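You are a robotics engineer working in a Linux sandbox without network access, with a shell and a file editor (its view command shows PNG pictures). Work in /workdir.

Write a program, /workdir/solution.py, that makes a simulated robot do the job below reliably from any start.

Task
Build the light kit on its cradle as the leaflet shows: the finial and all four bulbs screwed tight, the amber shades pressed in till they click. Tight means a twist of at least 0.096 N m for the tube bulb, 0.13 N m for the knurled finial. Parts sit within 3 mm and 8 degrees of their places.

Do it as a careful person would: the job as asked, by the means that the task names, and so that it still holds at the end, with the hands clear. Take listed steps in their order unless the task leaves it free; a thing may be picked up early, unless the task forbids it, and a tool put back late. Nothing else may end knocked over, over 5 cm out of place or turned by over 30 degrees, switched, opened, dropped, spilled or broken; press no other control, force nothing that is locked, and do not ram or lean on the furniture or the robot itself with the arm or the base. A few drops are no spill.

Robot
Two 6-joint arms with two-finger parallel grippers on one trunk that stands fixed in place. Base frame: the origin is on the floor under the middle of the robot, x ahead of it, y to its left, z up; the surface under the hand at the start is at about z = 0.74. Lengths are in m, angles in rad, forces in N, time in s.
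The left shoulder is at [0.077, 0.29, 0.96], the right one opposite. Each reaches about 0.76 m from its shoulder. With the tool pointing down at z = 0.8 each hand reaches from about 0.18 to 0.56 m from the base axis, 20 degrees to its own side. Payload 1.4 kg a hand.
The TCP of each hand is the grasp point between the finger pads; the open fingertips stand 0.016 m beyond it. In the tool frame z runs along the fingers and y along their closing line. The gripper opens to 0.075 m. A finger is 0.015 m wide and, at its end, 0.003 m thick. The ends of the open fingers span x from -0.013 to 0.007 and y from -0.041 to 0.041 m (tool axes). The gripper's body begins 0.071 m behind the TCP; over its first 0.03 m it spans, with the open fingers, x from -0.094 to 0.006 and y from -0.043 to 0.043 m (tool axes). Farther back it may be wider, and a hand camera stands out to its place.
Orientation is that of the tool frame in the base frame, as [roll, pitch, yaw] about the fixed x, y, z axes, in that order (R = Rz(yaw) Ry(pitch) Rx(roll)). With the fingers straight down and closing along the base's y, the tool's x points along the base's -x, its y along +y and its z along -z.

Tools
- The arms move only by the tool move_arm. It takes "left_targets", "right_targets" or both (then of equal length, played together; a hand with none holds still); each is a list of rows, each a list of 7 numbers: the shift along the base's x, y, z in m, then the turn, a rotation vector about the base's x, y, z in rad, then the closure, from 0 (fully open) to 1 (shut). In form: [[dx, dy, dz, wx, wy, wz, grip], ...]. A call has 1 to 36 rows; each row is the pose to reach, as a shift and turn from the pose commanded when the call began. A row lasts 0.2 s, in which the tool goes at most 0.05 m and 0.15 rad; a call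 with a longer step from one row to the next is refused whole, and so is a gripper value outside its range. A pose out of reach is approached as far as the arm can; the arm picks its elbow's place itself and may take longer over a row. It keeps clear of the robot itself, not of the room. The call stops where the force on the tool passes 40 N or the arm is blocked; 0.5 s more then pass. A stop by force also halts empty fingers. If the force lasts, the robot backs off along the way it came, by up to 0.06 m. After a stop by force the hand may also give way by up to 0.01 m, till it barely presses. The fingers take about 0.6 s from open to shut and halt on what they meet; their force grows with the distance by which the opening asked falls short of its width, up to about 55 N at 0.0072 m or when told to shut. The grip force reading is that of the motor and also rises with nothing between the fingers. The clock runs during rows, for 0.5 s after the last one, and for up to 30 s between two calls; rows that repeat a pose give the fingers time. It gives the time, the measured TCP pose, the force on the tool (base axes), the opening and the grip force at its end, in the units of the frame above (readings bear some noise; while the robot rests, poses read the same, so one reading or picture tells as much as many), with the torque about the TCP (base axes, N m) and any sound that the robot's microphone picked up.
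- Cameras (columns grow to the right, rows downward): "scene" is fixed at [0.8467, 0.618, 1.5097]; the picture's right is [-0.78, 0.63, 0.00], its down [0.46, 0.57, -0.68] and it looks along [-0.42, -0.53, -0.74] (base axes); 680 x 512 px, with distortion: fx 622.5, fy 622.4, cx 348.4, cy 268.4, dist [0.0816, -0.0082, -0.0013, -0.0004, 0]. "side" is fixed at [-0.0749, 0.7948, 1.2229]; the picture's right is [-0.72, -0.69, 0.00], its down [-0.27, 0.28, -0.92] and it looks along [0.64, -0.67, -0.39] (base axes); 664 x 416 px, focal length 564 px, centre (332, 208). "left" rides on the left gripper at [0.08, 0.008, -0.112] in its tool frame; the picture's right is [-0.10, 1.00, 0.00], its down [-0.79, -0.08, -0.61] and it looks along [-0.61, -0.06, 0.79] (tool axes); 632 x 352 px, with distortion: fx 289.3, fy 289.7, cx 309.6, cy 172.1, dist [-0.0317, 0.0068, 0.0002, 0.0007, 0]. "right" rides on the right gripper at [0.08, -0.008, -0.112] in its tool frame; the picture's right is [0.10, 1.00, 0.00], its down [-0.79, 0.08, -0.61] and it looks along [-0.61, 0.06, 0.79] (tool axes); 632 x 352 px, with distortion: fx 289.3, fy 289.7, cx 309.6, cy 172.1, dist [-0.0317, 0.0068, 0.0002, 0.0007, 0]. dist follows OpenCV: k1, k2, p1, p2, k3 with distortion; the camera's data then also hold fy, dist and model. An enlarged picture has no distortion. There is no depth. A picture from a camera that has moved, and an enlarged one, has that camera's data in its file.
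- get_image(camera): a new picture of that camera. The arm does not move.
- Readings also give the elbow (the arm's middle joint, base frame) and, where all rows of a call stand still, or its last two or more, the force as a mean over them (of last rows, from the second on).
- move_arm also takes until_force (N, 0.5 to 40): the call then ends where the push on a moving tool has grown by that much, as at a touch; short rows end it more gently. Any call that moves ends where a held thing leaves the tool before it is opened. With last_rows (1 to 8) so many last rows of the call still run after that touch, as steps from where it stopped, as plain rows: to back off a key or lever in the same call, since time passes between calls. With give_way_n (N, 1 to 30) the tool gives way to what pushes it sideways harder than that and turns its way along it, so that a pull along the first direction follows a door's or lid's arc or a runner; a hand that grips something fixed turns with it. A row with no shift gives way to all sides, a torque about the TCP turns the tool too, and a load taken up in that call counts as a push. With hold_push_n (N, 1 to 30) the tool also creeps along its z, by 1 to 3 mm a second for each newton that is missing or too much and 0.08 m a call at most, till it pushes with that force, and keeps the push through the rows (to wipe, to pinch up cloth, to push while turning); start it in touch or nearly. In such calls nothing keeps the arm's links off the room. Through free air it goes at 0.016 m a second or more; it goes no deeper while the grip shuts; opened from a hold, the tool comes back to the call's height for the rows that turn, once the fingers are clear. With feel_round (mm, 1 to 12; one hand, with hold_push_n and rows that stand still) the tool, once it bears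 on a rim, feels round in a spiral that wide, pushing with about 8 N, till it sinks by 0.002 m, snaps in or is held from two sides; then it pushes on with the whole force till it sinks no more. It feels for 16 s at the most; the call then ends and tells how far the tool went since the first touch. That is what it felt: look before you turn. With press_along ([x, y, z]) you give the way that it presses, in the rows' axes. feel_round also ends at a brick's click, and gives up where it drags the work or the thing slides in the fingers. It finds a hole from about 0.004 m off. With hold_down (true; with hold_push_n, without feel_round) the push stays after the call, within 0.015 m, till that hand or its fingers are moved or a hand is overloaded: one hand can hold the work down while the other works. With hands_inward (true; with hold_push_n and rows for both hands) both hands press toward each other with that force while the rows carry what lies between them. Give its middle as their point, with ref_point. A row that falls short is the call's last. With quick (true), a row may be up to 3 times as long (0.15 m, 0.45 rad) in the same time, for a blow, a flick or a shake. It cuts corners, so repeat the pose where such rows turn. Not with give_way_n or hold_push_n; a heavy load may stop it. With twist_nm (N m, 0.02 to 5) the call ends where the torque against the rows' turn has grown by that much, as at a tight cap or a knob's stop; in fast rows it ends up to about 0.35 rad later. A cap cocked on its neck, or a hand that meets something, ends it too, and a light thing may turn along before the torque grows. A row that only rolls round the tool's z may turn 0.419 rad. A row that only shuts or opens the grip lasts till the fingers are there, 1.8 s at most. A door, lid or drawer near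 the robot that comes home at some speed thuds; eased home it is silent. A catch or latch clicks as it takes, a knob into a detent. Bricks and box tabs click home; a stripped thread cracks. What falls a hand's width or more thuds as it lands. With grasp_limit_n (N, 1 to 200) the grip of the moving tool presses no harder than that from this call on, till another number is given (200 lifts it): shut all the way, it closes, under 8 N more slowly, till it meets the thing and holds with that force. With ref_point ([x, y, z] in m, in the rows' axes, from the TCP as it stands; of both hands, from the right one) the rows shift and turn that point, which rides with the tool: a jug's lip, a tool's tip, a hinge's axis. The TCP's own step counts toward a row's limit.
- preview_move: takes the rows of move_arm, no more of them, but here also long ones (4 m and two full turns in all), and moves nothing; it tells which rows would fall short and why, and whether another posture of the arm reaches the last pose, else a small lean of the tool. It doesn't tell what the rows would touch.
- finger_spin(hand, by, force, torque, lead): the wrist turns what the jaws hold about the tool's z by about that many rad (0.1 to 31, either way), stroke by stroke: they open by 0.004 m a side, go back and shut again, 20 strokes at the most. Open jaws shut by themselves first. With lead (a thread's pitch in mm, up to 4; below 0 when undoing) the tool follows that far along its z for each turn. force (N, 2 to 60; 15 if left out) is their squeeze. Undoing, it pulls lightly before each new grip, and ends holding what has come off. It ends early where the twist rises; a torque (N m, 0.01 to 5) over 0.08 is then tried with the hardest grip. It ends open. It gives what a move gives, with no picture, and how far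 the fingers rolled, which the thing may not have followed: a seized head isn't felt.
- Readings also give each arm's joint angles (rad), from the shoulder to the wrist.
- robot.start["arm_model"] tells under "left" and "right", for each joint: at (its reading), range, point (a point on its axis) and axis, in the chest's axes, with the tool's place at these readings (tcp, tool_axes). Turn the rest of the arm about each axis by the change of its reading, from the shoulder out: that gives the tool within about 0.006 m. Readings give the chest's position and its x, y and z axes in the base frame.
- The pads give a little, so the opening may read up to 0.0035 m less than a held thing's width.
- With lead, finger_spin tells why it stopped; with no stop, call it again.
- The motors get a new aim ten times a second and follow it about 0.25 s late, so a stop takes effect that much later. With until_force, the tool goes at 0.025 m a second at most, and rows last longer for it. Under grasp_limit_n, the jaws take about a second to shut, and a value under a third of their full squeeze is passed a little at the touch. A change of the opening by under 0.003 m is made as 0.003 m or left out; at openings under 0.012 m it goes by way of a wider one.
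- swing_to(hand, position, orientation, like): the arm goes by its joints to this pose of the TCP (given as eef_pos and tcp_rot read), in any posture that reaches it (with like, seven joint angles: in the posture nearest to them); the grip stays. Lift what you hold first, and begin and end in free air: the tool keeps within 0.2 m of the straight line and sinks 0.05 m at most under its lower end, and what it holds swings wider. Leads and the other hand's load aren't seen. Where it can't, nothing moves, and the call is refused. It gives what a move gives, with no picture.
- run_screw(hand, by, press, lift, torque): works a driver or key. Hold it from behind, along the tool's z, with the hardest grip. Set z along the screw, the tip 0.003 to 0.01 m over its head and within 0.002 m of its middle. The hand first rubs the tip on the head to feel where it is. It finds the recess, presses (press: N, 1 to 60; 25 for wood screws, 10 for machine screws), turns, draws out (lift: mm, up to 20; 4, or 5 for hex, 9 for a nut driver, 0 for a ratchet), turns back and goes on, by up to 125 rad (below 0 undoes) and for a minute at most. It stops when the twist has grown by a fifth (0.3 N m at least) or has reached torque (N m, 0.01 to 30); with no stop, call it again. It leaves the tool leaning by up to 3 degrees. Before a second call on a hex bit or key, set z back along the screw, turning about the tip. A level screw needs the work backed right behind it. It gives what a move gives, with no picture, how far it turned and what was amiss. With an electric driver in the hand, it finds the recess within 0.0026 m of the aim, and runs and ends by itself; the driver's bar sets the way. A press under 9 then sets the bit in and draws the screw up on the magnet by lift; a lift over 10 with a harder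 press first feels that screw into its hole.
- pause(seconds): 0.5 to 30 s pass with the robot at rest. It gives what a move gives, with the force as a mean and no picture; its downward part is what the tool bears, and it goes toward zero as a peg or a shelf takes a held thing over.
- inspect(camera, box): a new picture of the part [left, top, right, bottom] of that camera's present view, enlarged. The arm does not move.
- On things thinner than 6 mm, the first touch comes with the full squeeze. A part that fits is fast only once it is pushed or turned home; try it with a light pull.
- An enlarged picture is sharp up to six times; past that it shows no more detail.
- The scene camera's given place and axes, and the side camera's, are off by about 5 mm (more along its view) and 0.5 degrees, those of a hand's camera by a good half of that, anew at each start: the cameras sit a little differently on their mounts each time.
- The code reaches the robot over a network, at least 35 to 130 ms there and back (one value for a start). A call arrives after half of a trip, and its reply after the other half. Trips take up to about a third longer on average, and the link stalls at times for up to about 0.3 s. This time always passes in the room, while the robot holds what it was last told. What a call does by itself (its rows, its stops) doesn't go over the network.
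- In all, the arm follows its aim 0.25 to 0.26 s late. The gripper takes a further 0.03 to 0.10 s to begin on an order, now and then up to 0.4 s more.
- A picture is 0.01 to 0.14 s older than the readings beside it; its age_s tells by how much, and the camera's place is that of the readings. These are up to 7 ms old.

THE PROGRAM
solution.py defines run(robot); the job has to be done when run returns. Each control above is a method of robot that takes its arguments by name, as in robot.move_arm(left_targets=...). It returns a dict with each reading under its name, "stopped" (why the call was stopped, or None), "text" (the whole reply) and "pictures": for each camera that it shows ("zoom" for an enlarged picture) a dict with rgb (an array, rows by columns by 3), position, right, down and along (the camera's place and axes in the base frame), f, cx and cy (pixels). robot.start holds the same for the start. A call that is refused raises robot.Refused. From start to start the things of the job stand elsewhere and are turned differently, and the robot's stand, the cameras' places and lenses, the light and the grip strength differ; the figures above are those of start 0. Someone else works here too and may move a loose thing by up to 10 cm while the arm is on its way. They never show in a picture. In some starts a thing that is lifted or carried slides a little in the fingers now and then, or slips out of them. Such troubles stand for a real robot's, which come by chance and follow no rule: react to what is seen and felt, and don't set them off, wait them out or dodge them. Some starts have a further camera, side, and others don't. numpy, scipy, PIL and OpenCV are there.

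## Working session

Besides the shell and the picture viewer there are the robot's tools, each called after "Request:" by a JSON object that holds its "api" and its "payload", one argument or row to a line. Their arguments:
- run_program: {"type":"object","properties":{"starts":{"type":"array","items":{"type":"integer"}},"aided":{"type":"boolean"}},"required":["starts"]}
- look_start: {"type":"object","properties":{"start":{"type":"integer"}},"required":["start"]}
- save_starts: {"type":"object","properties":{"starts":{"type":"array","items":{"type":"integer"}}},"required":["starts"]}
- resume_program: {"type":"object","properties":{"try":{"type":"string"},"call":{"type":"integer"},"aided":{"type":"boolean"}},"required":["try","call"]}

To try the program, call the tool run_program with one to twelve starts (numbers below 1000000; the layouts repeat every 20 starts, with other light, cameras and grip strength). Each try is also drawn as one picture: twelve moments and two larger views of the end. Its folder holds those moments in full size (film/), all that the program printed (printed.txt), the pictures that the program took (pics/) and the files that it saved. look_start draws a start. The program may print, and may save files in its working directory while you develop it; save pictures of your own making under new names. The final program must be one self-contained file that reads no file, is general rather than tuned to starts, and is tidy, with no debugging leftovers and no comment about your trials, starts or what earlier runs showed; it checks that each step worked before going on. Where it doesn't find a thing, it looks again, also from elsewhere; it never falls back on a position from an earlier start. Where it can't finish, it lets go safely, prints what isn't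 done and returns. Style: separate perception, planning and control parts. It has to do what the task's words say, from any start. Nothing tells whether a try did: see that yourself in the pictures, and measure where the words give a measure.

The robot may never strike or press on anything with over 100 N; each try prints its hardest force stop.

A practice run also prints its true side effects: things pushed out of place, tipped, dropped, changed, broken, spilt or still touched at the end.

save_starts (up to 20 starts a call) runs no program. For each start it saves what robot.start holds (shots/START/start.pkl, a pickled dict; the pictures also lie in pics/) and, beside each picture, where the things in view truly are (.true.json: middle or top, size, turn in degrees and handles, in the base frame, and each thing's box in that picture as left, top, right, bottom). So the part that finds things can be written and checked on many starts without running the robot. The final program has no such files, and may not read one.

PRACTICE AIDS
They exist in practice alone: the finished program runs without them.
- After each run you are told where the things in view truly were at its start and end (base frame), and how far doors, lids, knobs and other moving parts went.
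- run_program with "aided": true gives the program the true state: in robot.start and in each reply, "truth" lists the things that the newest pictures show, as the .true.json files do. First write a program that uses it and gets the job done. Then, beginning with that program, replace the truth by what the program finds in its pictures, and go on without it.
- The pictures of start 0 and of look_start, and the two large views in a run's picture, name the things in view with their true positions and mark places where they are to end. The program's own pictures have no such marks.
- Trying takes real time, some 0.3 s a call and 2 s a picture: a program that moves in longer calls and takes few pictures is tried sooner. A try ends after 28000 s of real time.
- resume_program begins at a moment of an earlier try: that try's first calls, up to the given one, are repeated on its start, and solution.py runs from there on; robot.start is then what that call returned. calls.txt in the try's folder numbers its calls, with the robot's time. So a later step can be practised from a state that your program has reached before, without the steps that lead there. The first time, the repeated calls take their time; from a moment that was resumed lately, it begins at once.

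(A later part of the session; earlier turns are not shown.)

```bash
cd /workdir/dev; cat s1_base.py s2_models.py
```

```text
"""Builds the four-lamp light kit on its cradle.

Order of the leaflet: centre cap, neck, finial, shade cups, sleeves, bulbs, shades.

The file has these parts: geometry, models of the things, perception, planning,
control, and the job itself. Lengths are in m and angles in rad, unless a name
or a docstring says mm or degrees. A pose is a 4 x 4 matrix.
"""
import functools
import itertools
from dataclasses import dataclass

import cv2
import numpy as np
from scipy.linalg import block_diag
from scipy.spatial import ConvexHull
from scipy.spatial.transform import Rotation

# ============================================================================
# Geometry
# ============================================================================

MM = 0.001
DEG = np.pi / 180
UP = np.array([0.0, 0.0, 1.0])


def norm(v):
    return np.linalg.norm(v, axis=-1)


def unit(v):
    return v / np.maximum(norm(v), 1e-12)[..., None]


def turn(rotvec):
    return Rotation.from_rotvec(rotvec).as_matrix()


def rotvec(R):
    return Rotation.from_matrix(R).as_rotvec()


def pose(R=np.eye(3), p=(0, 0, 0)):
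    T = np.zeros(np.broadcast_shapes(np.shape(R)[:-2], np.shape(p)[:-1]) + (4, 4))
    T[..., :3, :3], T[..., :3, 3], T[..., 3, 3] = R, p, 1
    return T


def inv(T):
    return pose(T[:3, :3].T, -T[:3, :3].T @ T[:3, 3])


def carry(T, points):
    """The points as pose T places them; a stack of poses gives a stack of results."""
    points = np.asarray(points)
    origin = T[..., :3, 3] if points.ndim == 1 else T[..., None, :3, 3]
    return points @ np.swapaxes(T[..., :3, :3], -1, -2) + origin


def shifted(T, by):
    return pose(T[..., :3, :3], T[..., :3, 3] + by)


def moved(T, twist):
    """T shifted by twist[:3] and turned about its own origin by twist[3:]."""
    return pose(turn(twist[3:]) @ T[:3, :3], T[:3, 3] + twist[:3])


def gap(A, B):
    """The twist that takes pose A to pose B."""
    return np.r_[B[:3, 3] - A[:3, 3], rotvec(B[:3, :3] @ A[:3, :3].T)]


def hinge(point, by):
    """The motion that turns about a point by a rotation vector."""
    R = turn(by)
    return pose(R, point - R @ point)


def between(a, b):
    """The shortest rotation vector that takes direction a to direction b."""
    axis = np.cross(a, b)
    return unit(axis) * np.arctan2(norm(axis), a @ b)


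def angle_about(axis, a, b):
    """The angle by which direction a has to turn about an axis to face like b."""
    return np.arctan2((axis * np.cross(a, b)).sum(-1), (a * b).sum(-1) - (a * axis).sum(-1) * (b * axis).sum(-1))


def twist_map(R, origin):
    """Turns a twist about `origin`, given in the axes R, into one about the world's origin."""
    return np.block([[R, np.cross(origin, R.T).T], [np.zeros((3, 3)), R]])


def nearest_rotation(M):
    u, _, vt = np.linalg.svd(M)
    return u @ vt


def hand_axes(yaw, lean):
    """Tool axes with a level closing line; the fingers lean from straight down toward yaw."""
    return turn(np.multiply.outer(yaw, UP)) @ turn([0, -lean, 0]) @ np.diag([-1.0, 1.0, -1.0])


# ============================================================================
# Models of the things
# ============================================================================

COLOURS = {name: np.array(rgb, float) for name, rgb in dict(
    cream=(235, 230, 185), white=(240, 240, 228), black=(50, 50, 45), brass=(225, 175, 65),
    wood=(165, 115, 60), amber=(200, 125, 40), board=(62, 86, 115), table=(235, 208, 145),
    hole=(70, 65, 45), grey=(170, 165, 145), rim=(330, 260, 90)).items()}


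class Shape:
    """A solid of revolution about z.

    Each row is (radius, height, colour) in mm; the rows go from below up the
    outside, and a row's colour holds until the next row. A clear shape lets light
    through, a shiny one mirrors its surroundings, and a rounded one has no creases.
    """

    def __init__(self, *rows, clear=False, shiny=False, rounded=False, ends_alike=False):
        self.clear, self.shiny, self.ends_alike = clear, shiny, ends_alike
        self.paint = np.array([COLOURS[row[2]] for row in rows[:-1]])
        profile = np.array([row[:2] for row in rows], float) * MM
        self.r, self.z = profile.T
        step = np.diff(profile, axis=0)
        self.normal = unit(step[:, ::-1] * (1, -1))
        self.rise = np.where(np.abs(step[:, 1]) < 1e-5, 1e-5, step[:, 1])
        self.slope = step[:, 0] / self.rise
        self.radius, self.height = self.r.max(), self.z.max()
        before, after = np.roll(self.normal, 1, axis=0), self.normal
        self.crease = ((before * after).sum(1) < np.cos(36 * DEG)) & (not rounded) | \
                      (np.roll(self.paint, 1, axis=0) != self.paint).any(1)

    def lowest(self, at):
        """The height of its lowest point at a pose, or at each of a stack of poses."""
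        upward = at[..., 2, 2, None]
        return at[..., 2, 3] + (self.z * upward - self.r * np.sqrt(np.maximum(1 - upward ** 2, 0))).min(-1)

    def resting(self, spot, tilt, direction=0.0):
        """Its pose with its middle over a spot on the ground, and its top tilted toward a direction."""
        axes = turn(direction * UP) @ turn([0, tilt, 0])
        return pose(axes, spot - axes[:, 2] * (1, 1, 0) * self.height / 2 - UP * self.lowest(pose(axes)))

    def contour(self, eye, spacing):
        """Points and tangents of the outline and the creases, as seen from the point eye."""
        far, bearing = np.hypot(*eye[:2]), np.arctan2(eye[1], eye[0])
        out = []
        for i, (nr, nz) in enumerate(self.normal):
            r, z = self.r[i], self.z[i]
            if r > MM:
                count = max(10, int(2 * np.pi * r / spacing))
                a = np.arange(count) * 2 * np.pi / count
                seen = [n[0] * (far * np.cos(a) - r) + n[1] * (eye[2] - z) > 0 for n in self.normal[[i - 1, i]]]
                a = a[seen[0] | seen[1] if self.crease[i] else seen[0] ^ seen[1]] + bearing
                c, s = np.cos(a), np.sin(a)
                out.append(np.c_[r * c, r * s, z + 0 * a, -s, c, 0 * a, i + 0 * a])
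            grazing = (r - nz * (eye[2] - z) / nr) / far if nr > 0.05 else 2
            if abs(grazing) < 1:
                dr, dz = self.r[i + 1] - r, self.z[i + 1] - z
                count = max(1, round(np.hypot(dr, dz) / spacing))
                f = (np.arange(count) + 0.5) / count
                for a in bearing + np.arccos(grazing) * np.array([-1, 1]):
                    way = np.array([dr * np.cos(a), dr * np.sin(a), dz])
                    points = (r * np.cos(a), r * np.sin(a), z) + f[:, None] * way
                    out.append(np.c_[points, np.tile(unit(way), (count, 1)), i + f])
        out = np.vstack(out)
        self.last = out[:, 6]  # DEV
        return out[:, :3], out[:, 3:6]

    def crossings(self, eye, rays):
        """Distance at which each ray enters through each band of the profile (inf: it doesn't)."""
        r_eye = self.r[:-1] + self.slope * (eye[2] - self.z[:-1])
        widen = rays[:, 2:] * self.slope
        a = (rays[:, :2] ** 2).sum(1)[:, None] - widen ** 2
        b = (rays[:, :2] @ eye[:2])[:, None] - r_eye * widen
        disc = b * b - a * (eye[:2] @ eye[:2] - r_eye ** 2)
        t = (-b - np.sign(self.rise) * np.sqrt(np.abs(disc))) / a
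        share = (eye[2] + t * rays[:, 2:] - self.z[:-1]) / self.rise
        return np.where((disc > 0) & (share >= 0) & (share <= 1) & (t > 0), t, np.inf)


SHAPES = dict(
    cap=Shape((4.5, 0, "cream"), (28, 0, "grey"), (28, 8, "cream"), (23, 12.3, "cream"), (12, 13.8, "cream"),
              (4.5, 14, "hole"), (4.5, 0, None)),
    neck=Shape((4.5, 0, "black"), (9, 0, "black"), (9, 22, "black"), (4.5, 22, "black"), (4.5, 0, None),
               ends_alike=True),
    finial=Shape((0, 0, "brass"), (9.2, 0, "brass"), (11, 2.5, "brass"), (11, 14, "brass"), (9.5, 17, "brass"),
                 (5, 20, "brass"), (6.2, 24, "brass"), (3.9, 29.1, "brass"), (0, 30.9, None),
                 shiny=True, rounded=True),
    cup=Shape((10.9, 0, "brass"), (29, 0, "brass"), (29, 12.8, "brass"), (27.6, 12.8, "brass"), (27.6, 2, "brass"),
              (10.9, 2, "brass"), (10.9, 0, None)),
    sleeve=Shape((10.7, 0, "white"), (13, 0, "white"), (13, 34, "white"), (10.7, 34, "grey"), (10.7, 0, None),
                 ends_alike=True),
    bulb=Shape((0, 0, "grey"), (7, 0, "grey"), (7, 14, "white"), (9.6, 18.5, "white"), (14.5, 25.5, "white"),
               (16, 31.4, "white"), (16, 62.2, "white"), (14.5, 69.2, "white"), (9.2, 74.6, "white"),
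               (5, 76.2, "white"), (0, 76.4, None)),
    shade=Shape((24.2, 0, "amber"), (25.3, 0, "amber"), (25.3, 11.5, "amber"), (29.4, 21.5, "amber"),
                (29.4, 100, "rim"), (26.5, 100, "amber"), (26.5, 21.5, "amber"), (24.2, 11.5, "amber"),
                (24.2, 0, None), clear=True),
    holder=Shape((7.7, 0, "wood"), (14, 0, "wood"), (14, 18, "wood"), (7.7, 18, "wood"), (7.7, 0, None)),
    peg=Shape((0, 0, "wood"), (8.8, 0, "wood"), (8.8, 7, "wood"), (0, 7, None)),
    pin=Shape((0, 0, "wood"), (3.7, 0, "wood"), (3.7, 9, "wood"), (0, 9, None)),
    body=Shape((0, 0, "cream"), (57, 0, "cream"), (57, 3.8, "cream"), (56, 5, "cream"), (56, 32, "cream"),
               (53, 42, "cream"), (47.7, 46.5, "cream"), (42, 49.8, "cream"), (25, 51.5, "cream"), (0, 52, None)),
    stud=Shape((0, 52, "brass"), (3.9, 52, "brass"), (3.9, 95.8, "brass"), (1.7, 97.5, "brass"), (0, 97.5, None), rounded=True),
    socket=Shape((0, 0, "wood"), (12, 0, "wood"), (12, 42, "cream"), (21, 42, "grey"), (21, 46, "cream"),
                 (10, 46, "black"), (10, 81.6, "black"), (8.9, 83.8, "black"), (7.8, 83.8, "brass"),
                 (7.8, 65.5, "brass"), (0, 65.5, None)),
)
PARTS = dict(cap=1, neck=1, finial=1, cup=4, sleeve=4, bulb=4, shade=4)
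STANDS = dict(bulb="holder", sleeve="peg", neck="pin")      # what keeps a part upright on the board
HOLDER_FLOOR = 3 * MM

# The kit's own frame lies on the board under the stud; x points away from the board's lettering.
SOCKET_SPOTS = 0.105 * np.sqrt(0.5) * np.array([[1, -1, 0], [1, 1, 0], [-1, -1, 0], [-1, 1, 0]])
BOARD = np.array([[-0.195, -0.359], [0.124, -0.359], [0.124, 0.359], [-0.195, 0.359]])
GROUND = BOARD.min(0) - (0.025, 0.05), BOARD.max(0) + (0.015, 0.08)    # free table; the leaflet stands behind it
TABLE = -9 * MM

# A finger, in tool axes, with y counted outward from its gripping face.
FINGER_BLOCKS = [np.array(block) * MM for block in (
    [(x, y, z) for x, z, thick in ((7, 16, 3), (-9, 16, 3), (7, -16, 9), (-36, -16, 9)) for y in (0, thick)],
    [(x, y, z) for x, z, thick in ((7, -16, 9), (-36, -16, 9), (7, -52, 25), (-70, -52, 25),
                                   (7, -70, 26), (-94, -70, 26)) for y in (0, thick)])]
PALM_BLOCK = np.array(list(itertools.product((-94, 7), (-50, 50), (-101, -63)))) * MM
# Its straight edges that the hand camera sees: two ends, and a point on the finger's side of the edge.
FINGER_EDGES = np.array([[(5.6, 3.67, 10.2), (5.7, 7.82, -12.5), (0, 2, -10)],
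                         [(5.9, 10.8, -19.6), (5.7, 23.5, -49.5), (0, 5, -30)],
                         [(-7.8, -0.28, 12.7), (-41.4, 1.31, -24.2), (0, 4, -20)],
                         [(6.51, 0.87, 13.7), (6.65, 2.43, 14.34), (0, 2, 0)]]) * MM


def on_finger(points, side, opening):
    return points * (1, side, 1) + (0, side * opening / 2, 0)


class Linkage:
    """The six joints of an arm, in the base frame: a swing, three parallel hinges, and two at the wrist."""
    JOINTS = [0, 1, 3, 4, 5, 6]
    WEIGHTS = (15.0, 10.0, 4.0, 8.0)    # N: upper arm, forearm, wrist, hand
    STIFFNESS = np.array([80.0, 80.0, 80.0, 10.0, 10.0, 10.0])  # N m per rad

    def __init__(self, model, chest):
        self.rest, self.range = (np.array(model[key], float)[self.JOINTS] for key in ("at", "range"))
        self.points = carry(chest, np.array(model["point"])[self.JOINTS])
        self.axes = unit(np.array(model["axis"], float)[self.JOINTS]) @ chest[:3, :3].T
        self.home = chest @ pose(nearest_rotation(np.array(model["tool_axes"]).T), model["tcp"])
        self.wrist = self.points[5] + self.axes[5] * ((self.points[4] - self.points[5]) @ self.axes[5])

    def forward(self, angles):
        """The tool's pose, and a point and the direction of each joint's axis."""
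        T, points, axes = np.eye(4), [], []
        for point, axis, angle in zip(self.points, self.axes, angles - self.rest):
            points.append(carry(T, point))
            axes.append(T[:3, :3] @ axis)
            T = T @ hinge(point, axis * angle)
        return T @ self.home, np.array(points), np.array(axes)

    def loads(self, angles):
        """The torque that the arm's own weight puts on each joint."""
        tool, p, axes = self.forward(angles)
        centres = np.array([(p[1] + p[2]) / 2, (p[2] + p[3]) / 2, p[4], carry(tool, (-0.044, 0, -0.11))])
        moments = np.cross(centres - p[:, None], -UP) * np.array(self.WEIGHTS)[:, None]
        borne = np.array([1, 2, 3, 5]) >= np.arange(6)[:, None]
        return ((moments * borne[..., None]).sum(1) * axes).sum(1)

    def torques(self, angles, force):
        """The torque that a force on the tool puts on each joint."""
        tool, p, axes = self.forward(angles)
        return (np.cross(tool[:3, 3] - p, force) * axes).sum(1)

    def inverse(self, tools):
        """Joint angles for a stack of tool poses, and how far the elbow is bent (0: out of reach)."""
        p, a = self.points, self.axes
        motion = tools @ inv(self.home)
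        swing = angle_about(a[0], self.wrist - p[0], carry(motion, self.wrist) - p[0])
        motion = hinge(p[0], -swing[:, None] * a[0]) @ motion
        finger_way = motion[:, :3, :3] @ a[5]
        pitch = angle_about(a[1], a[5], finger_way)
        tilt = turn(pitch[:, None] * a[1])
        side = angle_about(tilt @ a[4], tilt @ a[5], finger_way)
        roll = angle_about(finger_way, tilt @ a[4], motion[:, :3, :3] @ a[4])
        span = carry(motion, self.wrist) - tilt @ (self.wrist - p[3]) - p[1]
        upper, fore = p[2] - p[1], p[3] - p[2]
        bend = np.arccos(np.clip((norm(span) ** 2 - upper @ upper - fore @ fore) / (2 * norm(upper) * norm(fore)), -1, 1))
        elbow = bend - angle_about(a[1], upper, fore)
        lift = angle_about(a[1], upper + turn(elbow[:, None] * a[1]) @ fore, span)
        return self.rest + np.c_[swing, lift, elbow, pitch - lift - elbow, side, roll], bend
```

```bash
cd /workdir/dev; cat s3_vision.py
```

```text
# ============================================================================
# Perception: pictures and outlines
# ============================================================================


class View:
    """One picture with its lens; `pose` is that of the camera (x right, y down, z along)."""

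    def __init__(self, picture):
        self.rgb = np.asarray(picture["rgb"], np.float32)
        self.smooth = cv2.GaussianBlur(self.rgb, (0, 0), 0.8)
        self.size = np.array(self.rgb.shape[1::-1])
        self.f = np.array([picture["f"], picture.get("fy") or picture["f"]])
        self.centre = np.array([picture["cx"], picture["cy"]]) - 0.5
        dist = picture.get("dist")
        self.dist = np.zeros(5) if dist is None else np.asarray(dist, float)
        axes = np.array([picture["right"], picture["down"], picture["along"]], float).T
        self.pose = pose(nearest_rotation(axes), picture["position"])

    @property
    def eye(self):
        return self.pose[:3, 3]

    def local(self, points):
        return (points - self.eye) @ self.pose[:3, :3]

    def project(self, points):
        """Pixels of points; what lies behind or far beside the camera falls far outside."""
        p = self.local(np.asarray(points))
        x, y = np.clip(p[..., 0] / np.maximum(p[..., 2], 1e-6), -2, 2), np.clip(p[..., 1] / np.maximum(p[..., 2], 1e-6), -2, 2)
        k1, k2, p1, p2, k3 = self.dist
        r2 = x * x + y * y
        scale = 1 + r2 * (k1 + r2 * (k2 + r2 * k3))
        return np.stack([x * scale + 2 * p1 * x * y + p2 * (r2 + 2 * x * x),
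                         y * scale + 2 * p2 * x * y + p1 * (r2 + 2 * y * y)], -1) * self.f + self.centre

    def rays(self, pixels):
        flat = ((np.asarray(pixels, float) - self.centre) / self.f).reshape(-1, 1, 2)
        if self.dist.any():
            flat = cv2.undistortPoints(flat, np.eye(3), self.dist)
        return unit(np.c_[flat[:, 0], np.ones(len(flat))]) @ self.pose[:3, :3].T

    def inside(self, pixels, margin=3):
        return ((pixels > margin) & (pixels < self.size - 1 - margin)).all(-1)

    def colours(self, pixels):
        """Interpolated colours at an array of pixels (rows x columns x 2)."""
        return cv2.remap(self.smooth, pixels.astype(np.float32), None, cv2.INTER_LINEAR,
                         borderMode=cv2.BORDER_REPLICATE)

    def pull(self, points, normals):
        """How many pixels each point goes along its picture normal per metre along the base's axes."""
        base = self.project(points)
        return np.stack([((self.project(points + 1e-5 * axis) - base) * normals).sum(1) / 1e-5
                         for axis in np.eye(3)], 1)


class Solid:
    """A shape at a pose."""

    def __init__(self, kind, at):
        self.kind, self.shape, self.pose = kind, SHAPES[kind], at

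    @property
    def foot(self):
        return self.pose[:3, 3]

    @property
    def axis(self):
        return self.pose[:3, 2]

    @property
    def middle(self):
        return self.foot + self.axis * self.shape.height / 2

    @property
    def upright(self):
        return self.axis[2] > 0.99

    @property
    def bound(self):
        return np.hypot(self.shape.radius, self.shape.height / 2)

    @property
    def points(self):
        """Points on the rings of its profile."""
        around = np.arange(16) * np.pi / 8
        return carry(self.pose, np.vstack([np.c_[r * np.cos(around), r * np.sin(around), z + 0 * around]
                                           for r, z in zip(self.shape.r, self.shape.z)]))

    def contour(self, view, spacing):
        """Outline points and tangents, about `spacing` pixels apart."""
        step = spacing * norm(self.middle - view.eye) / view.f[0]
        points, tangents = self.shape.contour(carry(inv(self.pose), view.eye), step)
        return carry(self.pose, points), tangents @ self.pose[:3, :3].T

    def trace(self, eye, rays):
        """Where rays enter the solid: their indices, distances (per band) and the colours met first."""
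        to_middle = self.middle - eye
        near = np.flatnonzero(to_middle @ to_middle - np.maximum(rays @ to_middle, 0) ** 2 < self.bound ** 2)
        start, ways = carry(inv(self.pose), eye), rays[near] @ self.pose[:3, :3]
        t = self.shape.crossings(start, ways)
        hit = np.isfinite(t).any(1)
        near, ways, t = near[hit], ways[hit], t[hit]
        band = t.argmin(1)
        outward = unit((start + ways * t.min(1)[:, None]) * (1, 1, 0))
        normal = self.shape.normal[band]
        facing_up = normal[:, 0] * (outward @ self.pose[2, :3]) + normal[:, 1] * self.pose[2, 2]
        return near, t, self.shape.paint[band] * (0.62 + 0.38 * facing_up)[:, None]


class Board:
    """The blue board that carries the cradle; its pose is that of the kit."""
    kind = "board"

    def __init__(self, at):
        self.pose = at

    def contour(self, view, spacing):
        points, tangents = [], []
        for a, b in zip(BOARD, np.roll(BOARD, -1, axis=0)):
            share = np.linspace(0.02, 0.98, int(norm(b - a) / 0.012))[:, None]
            points.append(np.c_[a + share * (b - a), 0 * share])
            tangents.append(np.tile(np.r_[unit(b - a), 0], (len(share), 1)))
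        return carry(self.pose, np.vstack(points)), np.vstack(tangents) @ self.pose[:3, :3].T

    def covers(self, points, margin=0.0):
        local = carry(inv(self.pose), points)[..., :2]
        return ((local > BOARD.min(0) - margin) & (local < BOARD.max(0) + margin)).all(-1)

    def level(self, spots):
        """The height of what lies under some spots."""
        return np.where(self.covers(spots), 0, TABLE)


def ground_points(eye, rays, board):
    """Where rays meet the level of the board."""
    return eye + rays * (board.pose[2, 3] - eye[2]) / np.minimum(rays[:, 2:], -1e-6)


def paint_rays(eye, rays, solids, board):
    """Distance to the first opaque solid, the colour to expect, and how sure that is, from -2 to 2."""
    ground = ground_points(eye, rays, board)
    colour = np.where(board.covers(ground)[:, None], COLOURS["board"], COLOURS["table"])
    sure = np.select([board.covers(ground), board.covers(ground, 0.02)], [2, 1], -2)
    depth = np.full(len(rays), np.inf)
    for solid in sorted(solids, key=lambda s: s.shape.clear):
        index, t, paint = solid.trace(eye, rays)
        if solid.shape.clear:
            kept = 0.5 ** (t < depth[index, None]).sum(1)[:, None]
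            colour[index] = colour[index] * kept + (paint + COLOURS["amber"]) / 2 * (1 - kept)
            sure[index] = np.minimum(sure[index], 1)
        else:
            front = t.min(1, initial=np.inf) < depth[index]
            index = index[front]
            depth[index], colour[index], sure[index] = t[front].min(1, initial=np.inf), paint[front], not solid.shape.shiny
    return depth, colour, sure


def hand_cover(tool, opening, margin=1.5 * MM):
    """A function that tells which points a hand at pose `tool` hides from a view."""
    blocks = [PALM_BLOCK] + [on_finger(b, side, opening) for b in FINGER_BLOCKS for side in (-1, 1)]
    faces = [ConvexHull(block).equations for block in blocks]

    def hidden(view, points):
        eye, points = carry(inv(tool), view.eye), carry(inv(tool), points)
        covered = np.zeros(len(points), bool)
        for face in faces:
            outside, rate = face[:, :3] @ eye + face[:, 3] - margin, (points - eye) @ face[:, :3].T
            t = -outside / np.where(rate == 0, 1e-12, rate)
            covered |= np.where(rate < 0, t, 0).max(1) < np.where(rate >= 0, t, 1).min(1).clip(max=1)
        return covered

    return hidden


@dataclass
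class Outline:
    """Visible edge points of some bodies in one view."""
    owner: np.ndarray       # index of the body
    points: np.ndarray
    pixels: np.ndarray
    normals: np.ndarray     # in the picture
    before: np.ndarray      # expected colour on the side from which the normal comes
    step: np.ndarray        # expected change of colour along the normal
    known: np.ndarray       # whether that change can be foreseen

    def __getitem__(self, keep):
        return Outline(*(value[keep] for value in vars(self).values()))

    def __len__(self):
        return len(self.owner)


def predict_outline(view, bodies, solids, board, hidden=None, spacing=6.0, margin=3):
    """The edges of `bodies` that neither `solids` nor the function `hidden` cover up."""
    owner, points, tangents = [np.zeros(0, int)], [np.zeros((0, 3))], [np.zeros((0, 3))]
    tags = [np.zeros(0)]  # DEV
    for index, body in enumerate(bodies):
        if isinstance(body, Solid):
            reach = 1.5 * body.bound * view.f[0] / max(view.local(body.middle)[2], 0.01)
            if not view.inside(view.project(body.middle), margin - reach):
                continue
        p, t = body.contour(view, spacing)
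        owner.append(np.full(len(p), index))
        points.append(p)
        tangents.append(t)
        tags.append(body.shape.last if isinstance(body, Solid) else np.zeros(len(p)))  # DEV
    owner, points, tangents = np.concatenate(owner), np.vstack(points), np.vstack(tangents)
    pixels = view.project(points)
    along = (view.project(points + 1e-4 * tangents) - pixels) * norm(points - view.eye)[:, None] / (1e-4 * view.f[0])
    keep = view.inside(pixels, margin) & (norm(along) > 0.15)
    if hidden is not None:
        keep[keep] = ~hidden(view, points[keep])
    owner, points, pixels, normals = owner[keep], points[keep], pixels[keep], unit(along[keep])[:, ::-1] * (1, -1)
    if not len(owner):
        return Outline(owner, points, pixels, normals, points, points, owner > 0)
    rays = view.rays(np.vstack([pixels, pixels - 1.5 * normals, pixels + 1.5 * normals]))
    depth, colour, sure = (x.reshape(3, len(owner), *x.shape[1:]) for x in paint_rays(view.eye, rays, solids, board))
    outline = Outline(owner, points, pixels, normals, colour[1], colour[2] - colour[1], sure[1] + sure[2] >= 2)
    good = (depth[0] > norm(points - view.eye) - 2 * MM) & (norm(outline.step) > 35)
    predict_outline.tags = np.concatenate(tags)[keep][good]  # DEV
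    return outline[good]


def finger_outline(view, tool, opening):
    """The straight edges of the dark fingers of a hand at pose `tool`."""
    points, tangents, within = [], [], []
    for side, (index, count) in itertools.product((-1, 1), enumerate((12, 14, 16 * (opening > 0.04), 3))):
        a, b, inner = carry(tool, on_finger(FINGER_EDGES[index], side, opening))
        points += list(np.linspace(a, b, count))
        tangents += [unit(b - a)] * count
        within += [inner] * count
    points, count = np.array(points), len(points)
    pixels = view.project(points)
    normals = unit(view.project(points + 1e-4 * np.array(tangents)) - pixels)[:, ::-1] * (1, -1)
    normals *= np.sign(((pixels - view.project(within)) * normals).sum(1))[:, None]
    outline = Outline(np.zeros(count, int), points, pixels, normals, *np.ones((2, count, 3)), np.ones(count, bool))
    return outline[view.inside(pixels)]


def edge_strength(view, outline, reach):
    """How like the expected edge the picture is at whole-pixel offsets -reach..reach along the normals."""
    offsets = np.arange(-reach - 1, reach + 2)
    line = outline.pixels[:, None] + offsets[:, None] * outline.normals[:, None]
    side = 1.5 * (outline.normals[:, ::-1] * (-1, 1))[:, None]
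    colours = (view.colours(line - side) + view.colours(line) + view.colours(line + side)) / 3
    change = (colours[:, 2:] - colours[:, :-2]) / 2
    signed = (change * unit(outline.step)[:, None]).sum(2)
    return np.where(outline.known[:, None], signed - 0.5 * np.sqrt(np.maximum(norm(change) ** 2 - signed ** 2, 0)),
                    0.7 * norm(change))


def find_edges(view, outline, reach):
    """Offset along the normal to the best edge within each point's reach, and a weight from 0 (none) to 1."""
    widest = int(np.ceil(reach.max()))
    strength = edge_strength(view, outline, widest + 1)
    before, here, after = strength[:, :-2], strength[:, 1:-1], strength[:, 2:]
    offsets = np.arange(-widest, widest + 1)
    share = np.abs(offsets) / np.ceil(reach)[:, None]
    merit = ((here >= before) & (here > after) & (share <= 1)) * np.sqrt(np.maximum(here, 0)) * np.exp(-share ** 2)
    best = np.arange(len(outline)), merit.argmax(1)
    a, b, c = before[best], here[best], after[best]
    offset = offsets[best[1]] + np.clip(0.5 * (a - c) / np.minimum(a - 2 * b + c, -1e-6), -0.5, 0.5)
    return offset, np.clip((b - 2.5) / 6, 0, 1) * (merit[best] > 0)


def best_shift(view, outline, doubt):
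    """The shift in the picture that lays the outline best on edges; `doubt` is the shift's covariance in pixels.

    A shift far beyond that doubt is taken only where it is much better.
    """
    gx, gy = (cv2.Sobel(view.smooth, cv2.CV_32F, *d, scale=1 / 8) for d in ((1, 0), (0, 1)))
    reach = 2 * int(np.clip(1.5 * np.sqrt(doubt.diagonal().max()), 30, 80))
    stride = reach // 30
    pad = ((reach, reach), (reach, reach), (0, 0))
    gx, gy = (np.pad(cv2.blur(g, (stride + 1, stride + 1)) * (stride + 1) ** 0.5, pad) for g in (gx, gy))
    total = 0
    for k in np.linspace(0, len(outline) - 1, min(len(outline), 400)).astype(int):
        u, v = np.round(outline.pixels[k]).astype(int)
        window = np.s_[v:v + 2 * reach + 1:stride, u:u + 2 * reach + 1:stride]
        change = gx[window] * outline.normals[k, 0] + gy[window] * outline.normals[k, 1]
        total = total + np.clip(change @ unit(outline.step[k]) if outline.known[k] else 0.5 * norm(change), -4, 8)
    shifts = np.stack(np.meshgrid(*[np.arange(-reach, reach + 1, stride)] * 2), -1).reshape(-1, 2)
    unlikely = ((shifts @ np.linalg.inv(doubt + np.eye(2) * stride ** 2)) * shifts).sum(1)
    return shifts[np.argmax(total.ravel() * np.maximum(np.exp(-unlikely / 30), 0.6))]


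def pixel_rays(view):
    """The rays of every second pixel, and a function that spreads a value for each of them over the picture."""
    pixels = np.stack(np.meshgrid(*(np.arange(0, size, 2) for size in view.size)), -1)
    return view.rays(pixels.reshape(-1, 2)), lambda values: cv2.resize(
        np.float32(values).reshape(pixels.shape[:2]), view.size.tolist())


def open_parts(view, solids, hidden):
    """A picture that is 1 where neither the solids nor the function `hidden` fill the view, else 0."""
    rays, picture = pixel_rays(view)
    filled = hidden(view, view.eye + 0.25 * rays)
    for solid in solids:
        filled[solid.trace(view.eye, rays)[0]] = True
    return cv2.erode(picture(~filled), np.ones((5, 5)))


def strange_parts(view, board, mask):
    """A picture that is 1 where the hue is not that of the board, or of the table beside it, else 0."""
    rays, picture = pixel_rays(view)
    ground = ground_points(view.eye, rays, board)
    on_board, near_board = (picture(board.covers(ground, margin)) > 0.5 for margin in (0, 0.02))
    hue = np.log(view.smooth + 10)
    hue -= hue.mean(2, keepdims=True)
    strange = np.ones(mask.shape, np.float32)
    for zone in (on_board, ~on_board):
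        if len(usual := hue[zone & near_board & (mask > 0.5)]):
            strange[zone] = np.clip(norm(hue[zone] - np.median(usual, 0)) / 0.1 - 1, 0, 1)
    return cv2.morphologyEx(strange, cv2.MORPH_OPEN, np.ones((5, 5)))


def sample(picture, pixels):
    return cv2.remap(picture, pixels.astype(np.float32), None, cv2.INTER_NEAREST)


def likeness(view, outline, motions, blur, mask=None):
    """How like the outline the picture is, up to 1, after each of a stack of motions.

    Colours are compared `blur` pixels to either side of it, and only where `mask` is 1.
    """
    if not len(outline):
        return np.zeros(len(motions))
    pixels = view.project(carry(motions, outline.points))
    before, after = (view.colours(pixels + side * blur * outline.normals) for side in (-1, 1))
    signed, size = ((after - before) * unit(outline.step)).sum(2), norm(after - before)
    tint = np.log((before + after + 40) / (2 * outline.before + outline.step + 40))
    shade = tint.mean(2)
    alike = np.exp(-(shade / 0.7) ** 2 - (norm(tint - shade[..., None]) / 0.45) ** 2)
    merit = np.where(outline.known, (2 * signed - size) * np.where(2 * signed > size, alike, 1), 0.5 * size) / (size + 20)
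    seen = view.inside(pixels) * 1.0
    if mask is not None:
        seen *= sample(mask, pixels)
    return (np.maximum(merit, -0.3) * seen).sum(1) / (0.7 * seen.sum(1) + 0.3 * len(outline) + 10)


def sharpness(view, outline, motions, blur, clear):
    """How many points of the outline lie on edges of any brightness after each of a stack of motions; and of how many.

    Edges count more where the hue changes (toward amber, into a `clear` thing) and where the motions move them.
    """
    if not len(outline):
        return 0, 0
    pixels = view.project(carry(motions, outline.points))
    across, along = blur * outline.normals, blur * outline.normals[:, ::-1] * (1, -1)
    before, after, left, right = (view.colours(pixels + offset) for offset in (-across, across, -along, along))
    tint, expected = np.log((after + 15) / (before + 15)), np.log1p(outline.step / (outline.before + 15))
    if clear:
        hue = np.maximum(0.7 * (tint[..., 0] - tint[..., 2]) * np.sign(expected[:, 0] - expected[:, 2]), 0)
    else:
        hue = norm(tint - tint.mean(2, keepdims=True)) + 0.04
    size = norm(after - before)
    merit = np.maximum(size - 2 * norm(right - left), 0) / (size + 15) * (0.2 + 0.8 * hue / (hue + 0.08))
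    travel = pixels - pixels.mean(0)
    moving = np.abs((travel * outline.normals).sum(2)).sum(0) / (norm(travel).sum(0) + 1e-9)
    crowding = np.maximum(1 - norm(outline.pixels[:, None] - outline.pixels) / 4, 0).sum(1)
    weight = view.inside(pixels) * (0.3 + 0.7 * moving) / crowding
    return (merit * weight).sum(1), weight.sum(1)


def grid(low, high, step):
    """Spots on the ground that fill a rectangle."""
    x, y = (np.arange(a + step / 2, b, step) for a, b in zip(low, high))
    return np.stack(np.meshgrid(x, y, 0.0), -1).reshape(-1, 3)


def shifts_within(reach, step):
    """A stack of level shifts."""
    return pose(p=grid([-reach - step / 2] * 2, [reach + step / 2] * 2, step))


def rest_poses(kind, fallen):
    """The poses in which a kind of part can be found over the origin; only the upright one unless it has fallen."""
    shape, upright = SHAPES[kind], pose(p=UP * HOLDER_FLOOR * (kind == "bulb"))
    directions = range(96, 270 if shape.ends_alike else 456, 12)
    lying = [shape.resting(0 * UP, np.pi / 2, a * DEG) for a in directions if shape.height > shape.radius]
    return [upright] + fallen * (lying + [shape.resting(0 * UP, np.pi)] * (not shape.ends_alike))


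def scan(view, mask, strange, kind, rests, region, ground):
    """Poses within a rectangle, and how well the view shows a thing of some kind in each.

    The thing has to stand out in the picture `strange`. The function `ground` tells the height under spots.
    """
    tile, step = 0.06, (2.5 if len(rests) == 1 or SHAPES[kind].radius < 0.015 else 4) * MM
    poses, scores, offsets = [np.eye(4)[None]], [[0]], grid([-tile / 2] * 2, [tile / 2] * 2, step)
    for centre, level, rest in itertools.product(grid(region[0], np.add(region[1], tile / 2), tile), (0, TABLE), rests):
        solid = Solid(kind, shifted(rest, centre + UP * level))
        shifts = offsets[(ground(centre + offsets) == level) & ((centre + offsets)[:, :2] < region[1]).all(1)]
        if not len(shifts) or not view.inside(view.project(solid.middle), -60):
            continue
        body = view.project(shifts[:, None] + solid.middle + 0.8 * (solid.points[::5] - solid.middle))
        filling = sample(strange * mask, body).sum(1) / (0.7 * sample(mask, body).sum(1) + 0.1 * body.shape[1])
        shifts, filling = shifts[filling > 0.5], np.minimum(filling[filling > 0.5], 1)
        if len(shifts):
            under = Board(pose(p=centre + (0, 10 * (level < 0), 0)))
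            outline = predict_outline(view, [solid], [solid], under, spacing=1200 * step, margin=-40)
            outline.known[:] = True
            poses.append(shifted(solid.pose, shifts))
            scores.append(filling * likeness(view, outline, pose(p=shifts), 600 * step, mask))
    return np.vstack(poses), np.concatenate(scores)


class Guesses:
    """The results of scans of one view for some kinds of parts."""

    def __init__(self, scans):
        self.kinds = np.array([kind for kind, (_, scores) in scans.items() for _ in scores[scores > 0.1]], str)
        self.poses = np.vstack([np.zeros((0, 4, 4))] + [poses[scores > 0.1] for poses, scores in scans.values()])
        self.scores = np.concatenate([[]] + [scores[scores > 0.1] for _, scores in scans.values()])
        self.radii, heights = np.reshape([(SHAPES[kind].radius, SHAPES[kind].height) for kind in self.kinds], (-1, 2)).T
        self.middles = self.poses[:, :3, 3] + self.poses[:, :3, 2] * heights[:, None] / 2
        self.bounds = np.hypot(self.radii, heights / 2)

    def like(self, solid):
        return (self.kinds == solid.kind) & (norm(self.middles - solid.middle) < 1.2 * self.radii) & \
            (self.poses[:, :3, 2] @ solid.axis > 0.8)

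    def drop(self, solid):
        self.scores[self.like(solid)] = 0

    def explain(self, view, mask):
        """Weakens the guesses whose middles lie where a mask is 0."""
        columns, rows = np.clip(view.project(self.middles), 0, view.size - 1).astype(int).T
        self.scores *= 0.3 + 0.7 * mask[rows, columns]

    def rivals(self, view, kinds):
        """The best guess of some kinds, followed by other good ones for the same patch of the view."""
        scores, rivals = self.scores * np.isin(self.kinds, kinds), []
        if scores.max(initial=0) > 0.1:
            best, least = scores.argmax(), 0.6 * scores.max()
            apart = norm(np.cross(self.middles - view.eye, unit(self.middles[best] - view.eye)))
            scores[apart > 0.5 * (self.bounds + self.bounds[best])] = 0
            while len(rivals) < 5 and scores.max() > least:
                rivals.append(Solid(str(self.kinds[scores.argmax()]), self.poses[scores.argmax()]))
                scores[self.like(rivals[-1])] = 0
        return rivals
```

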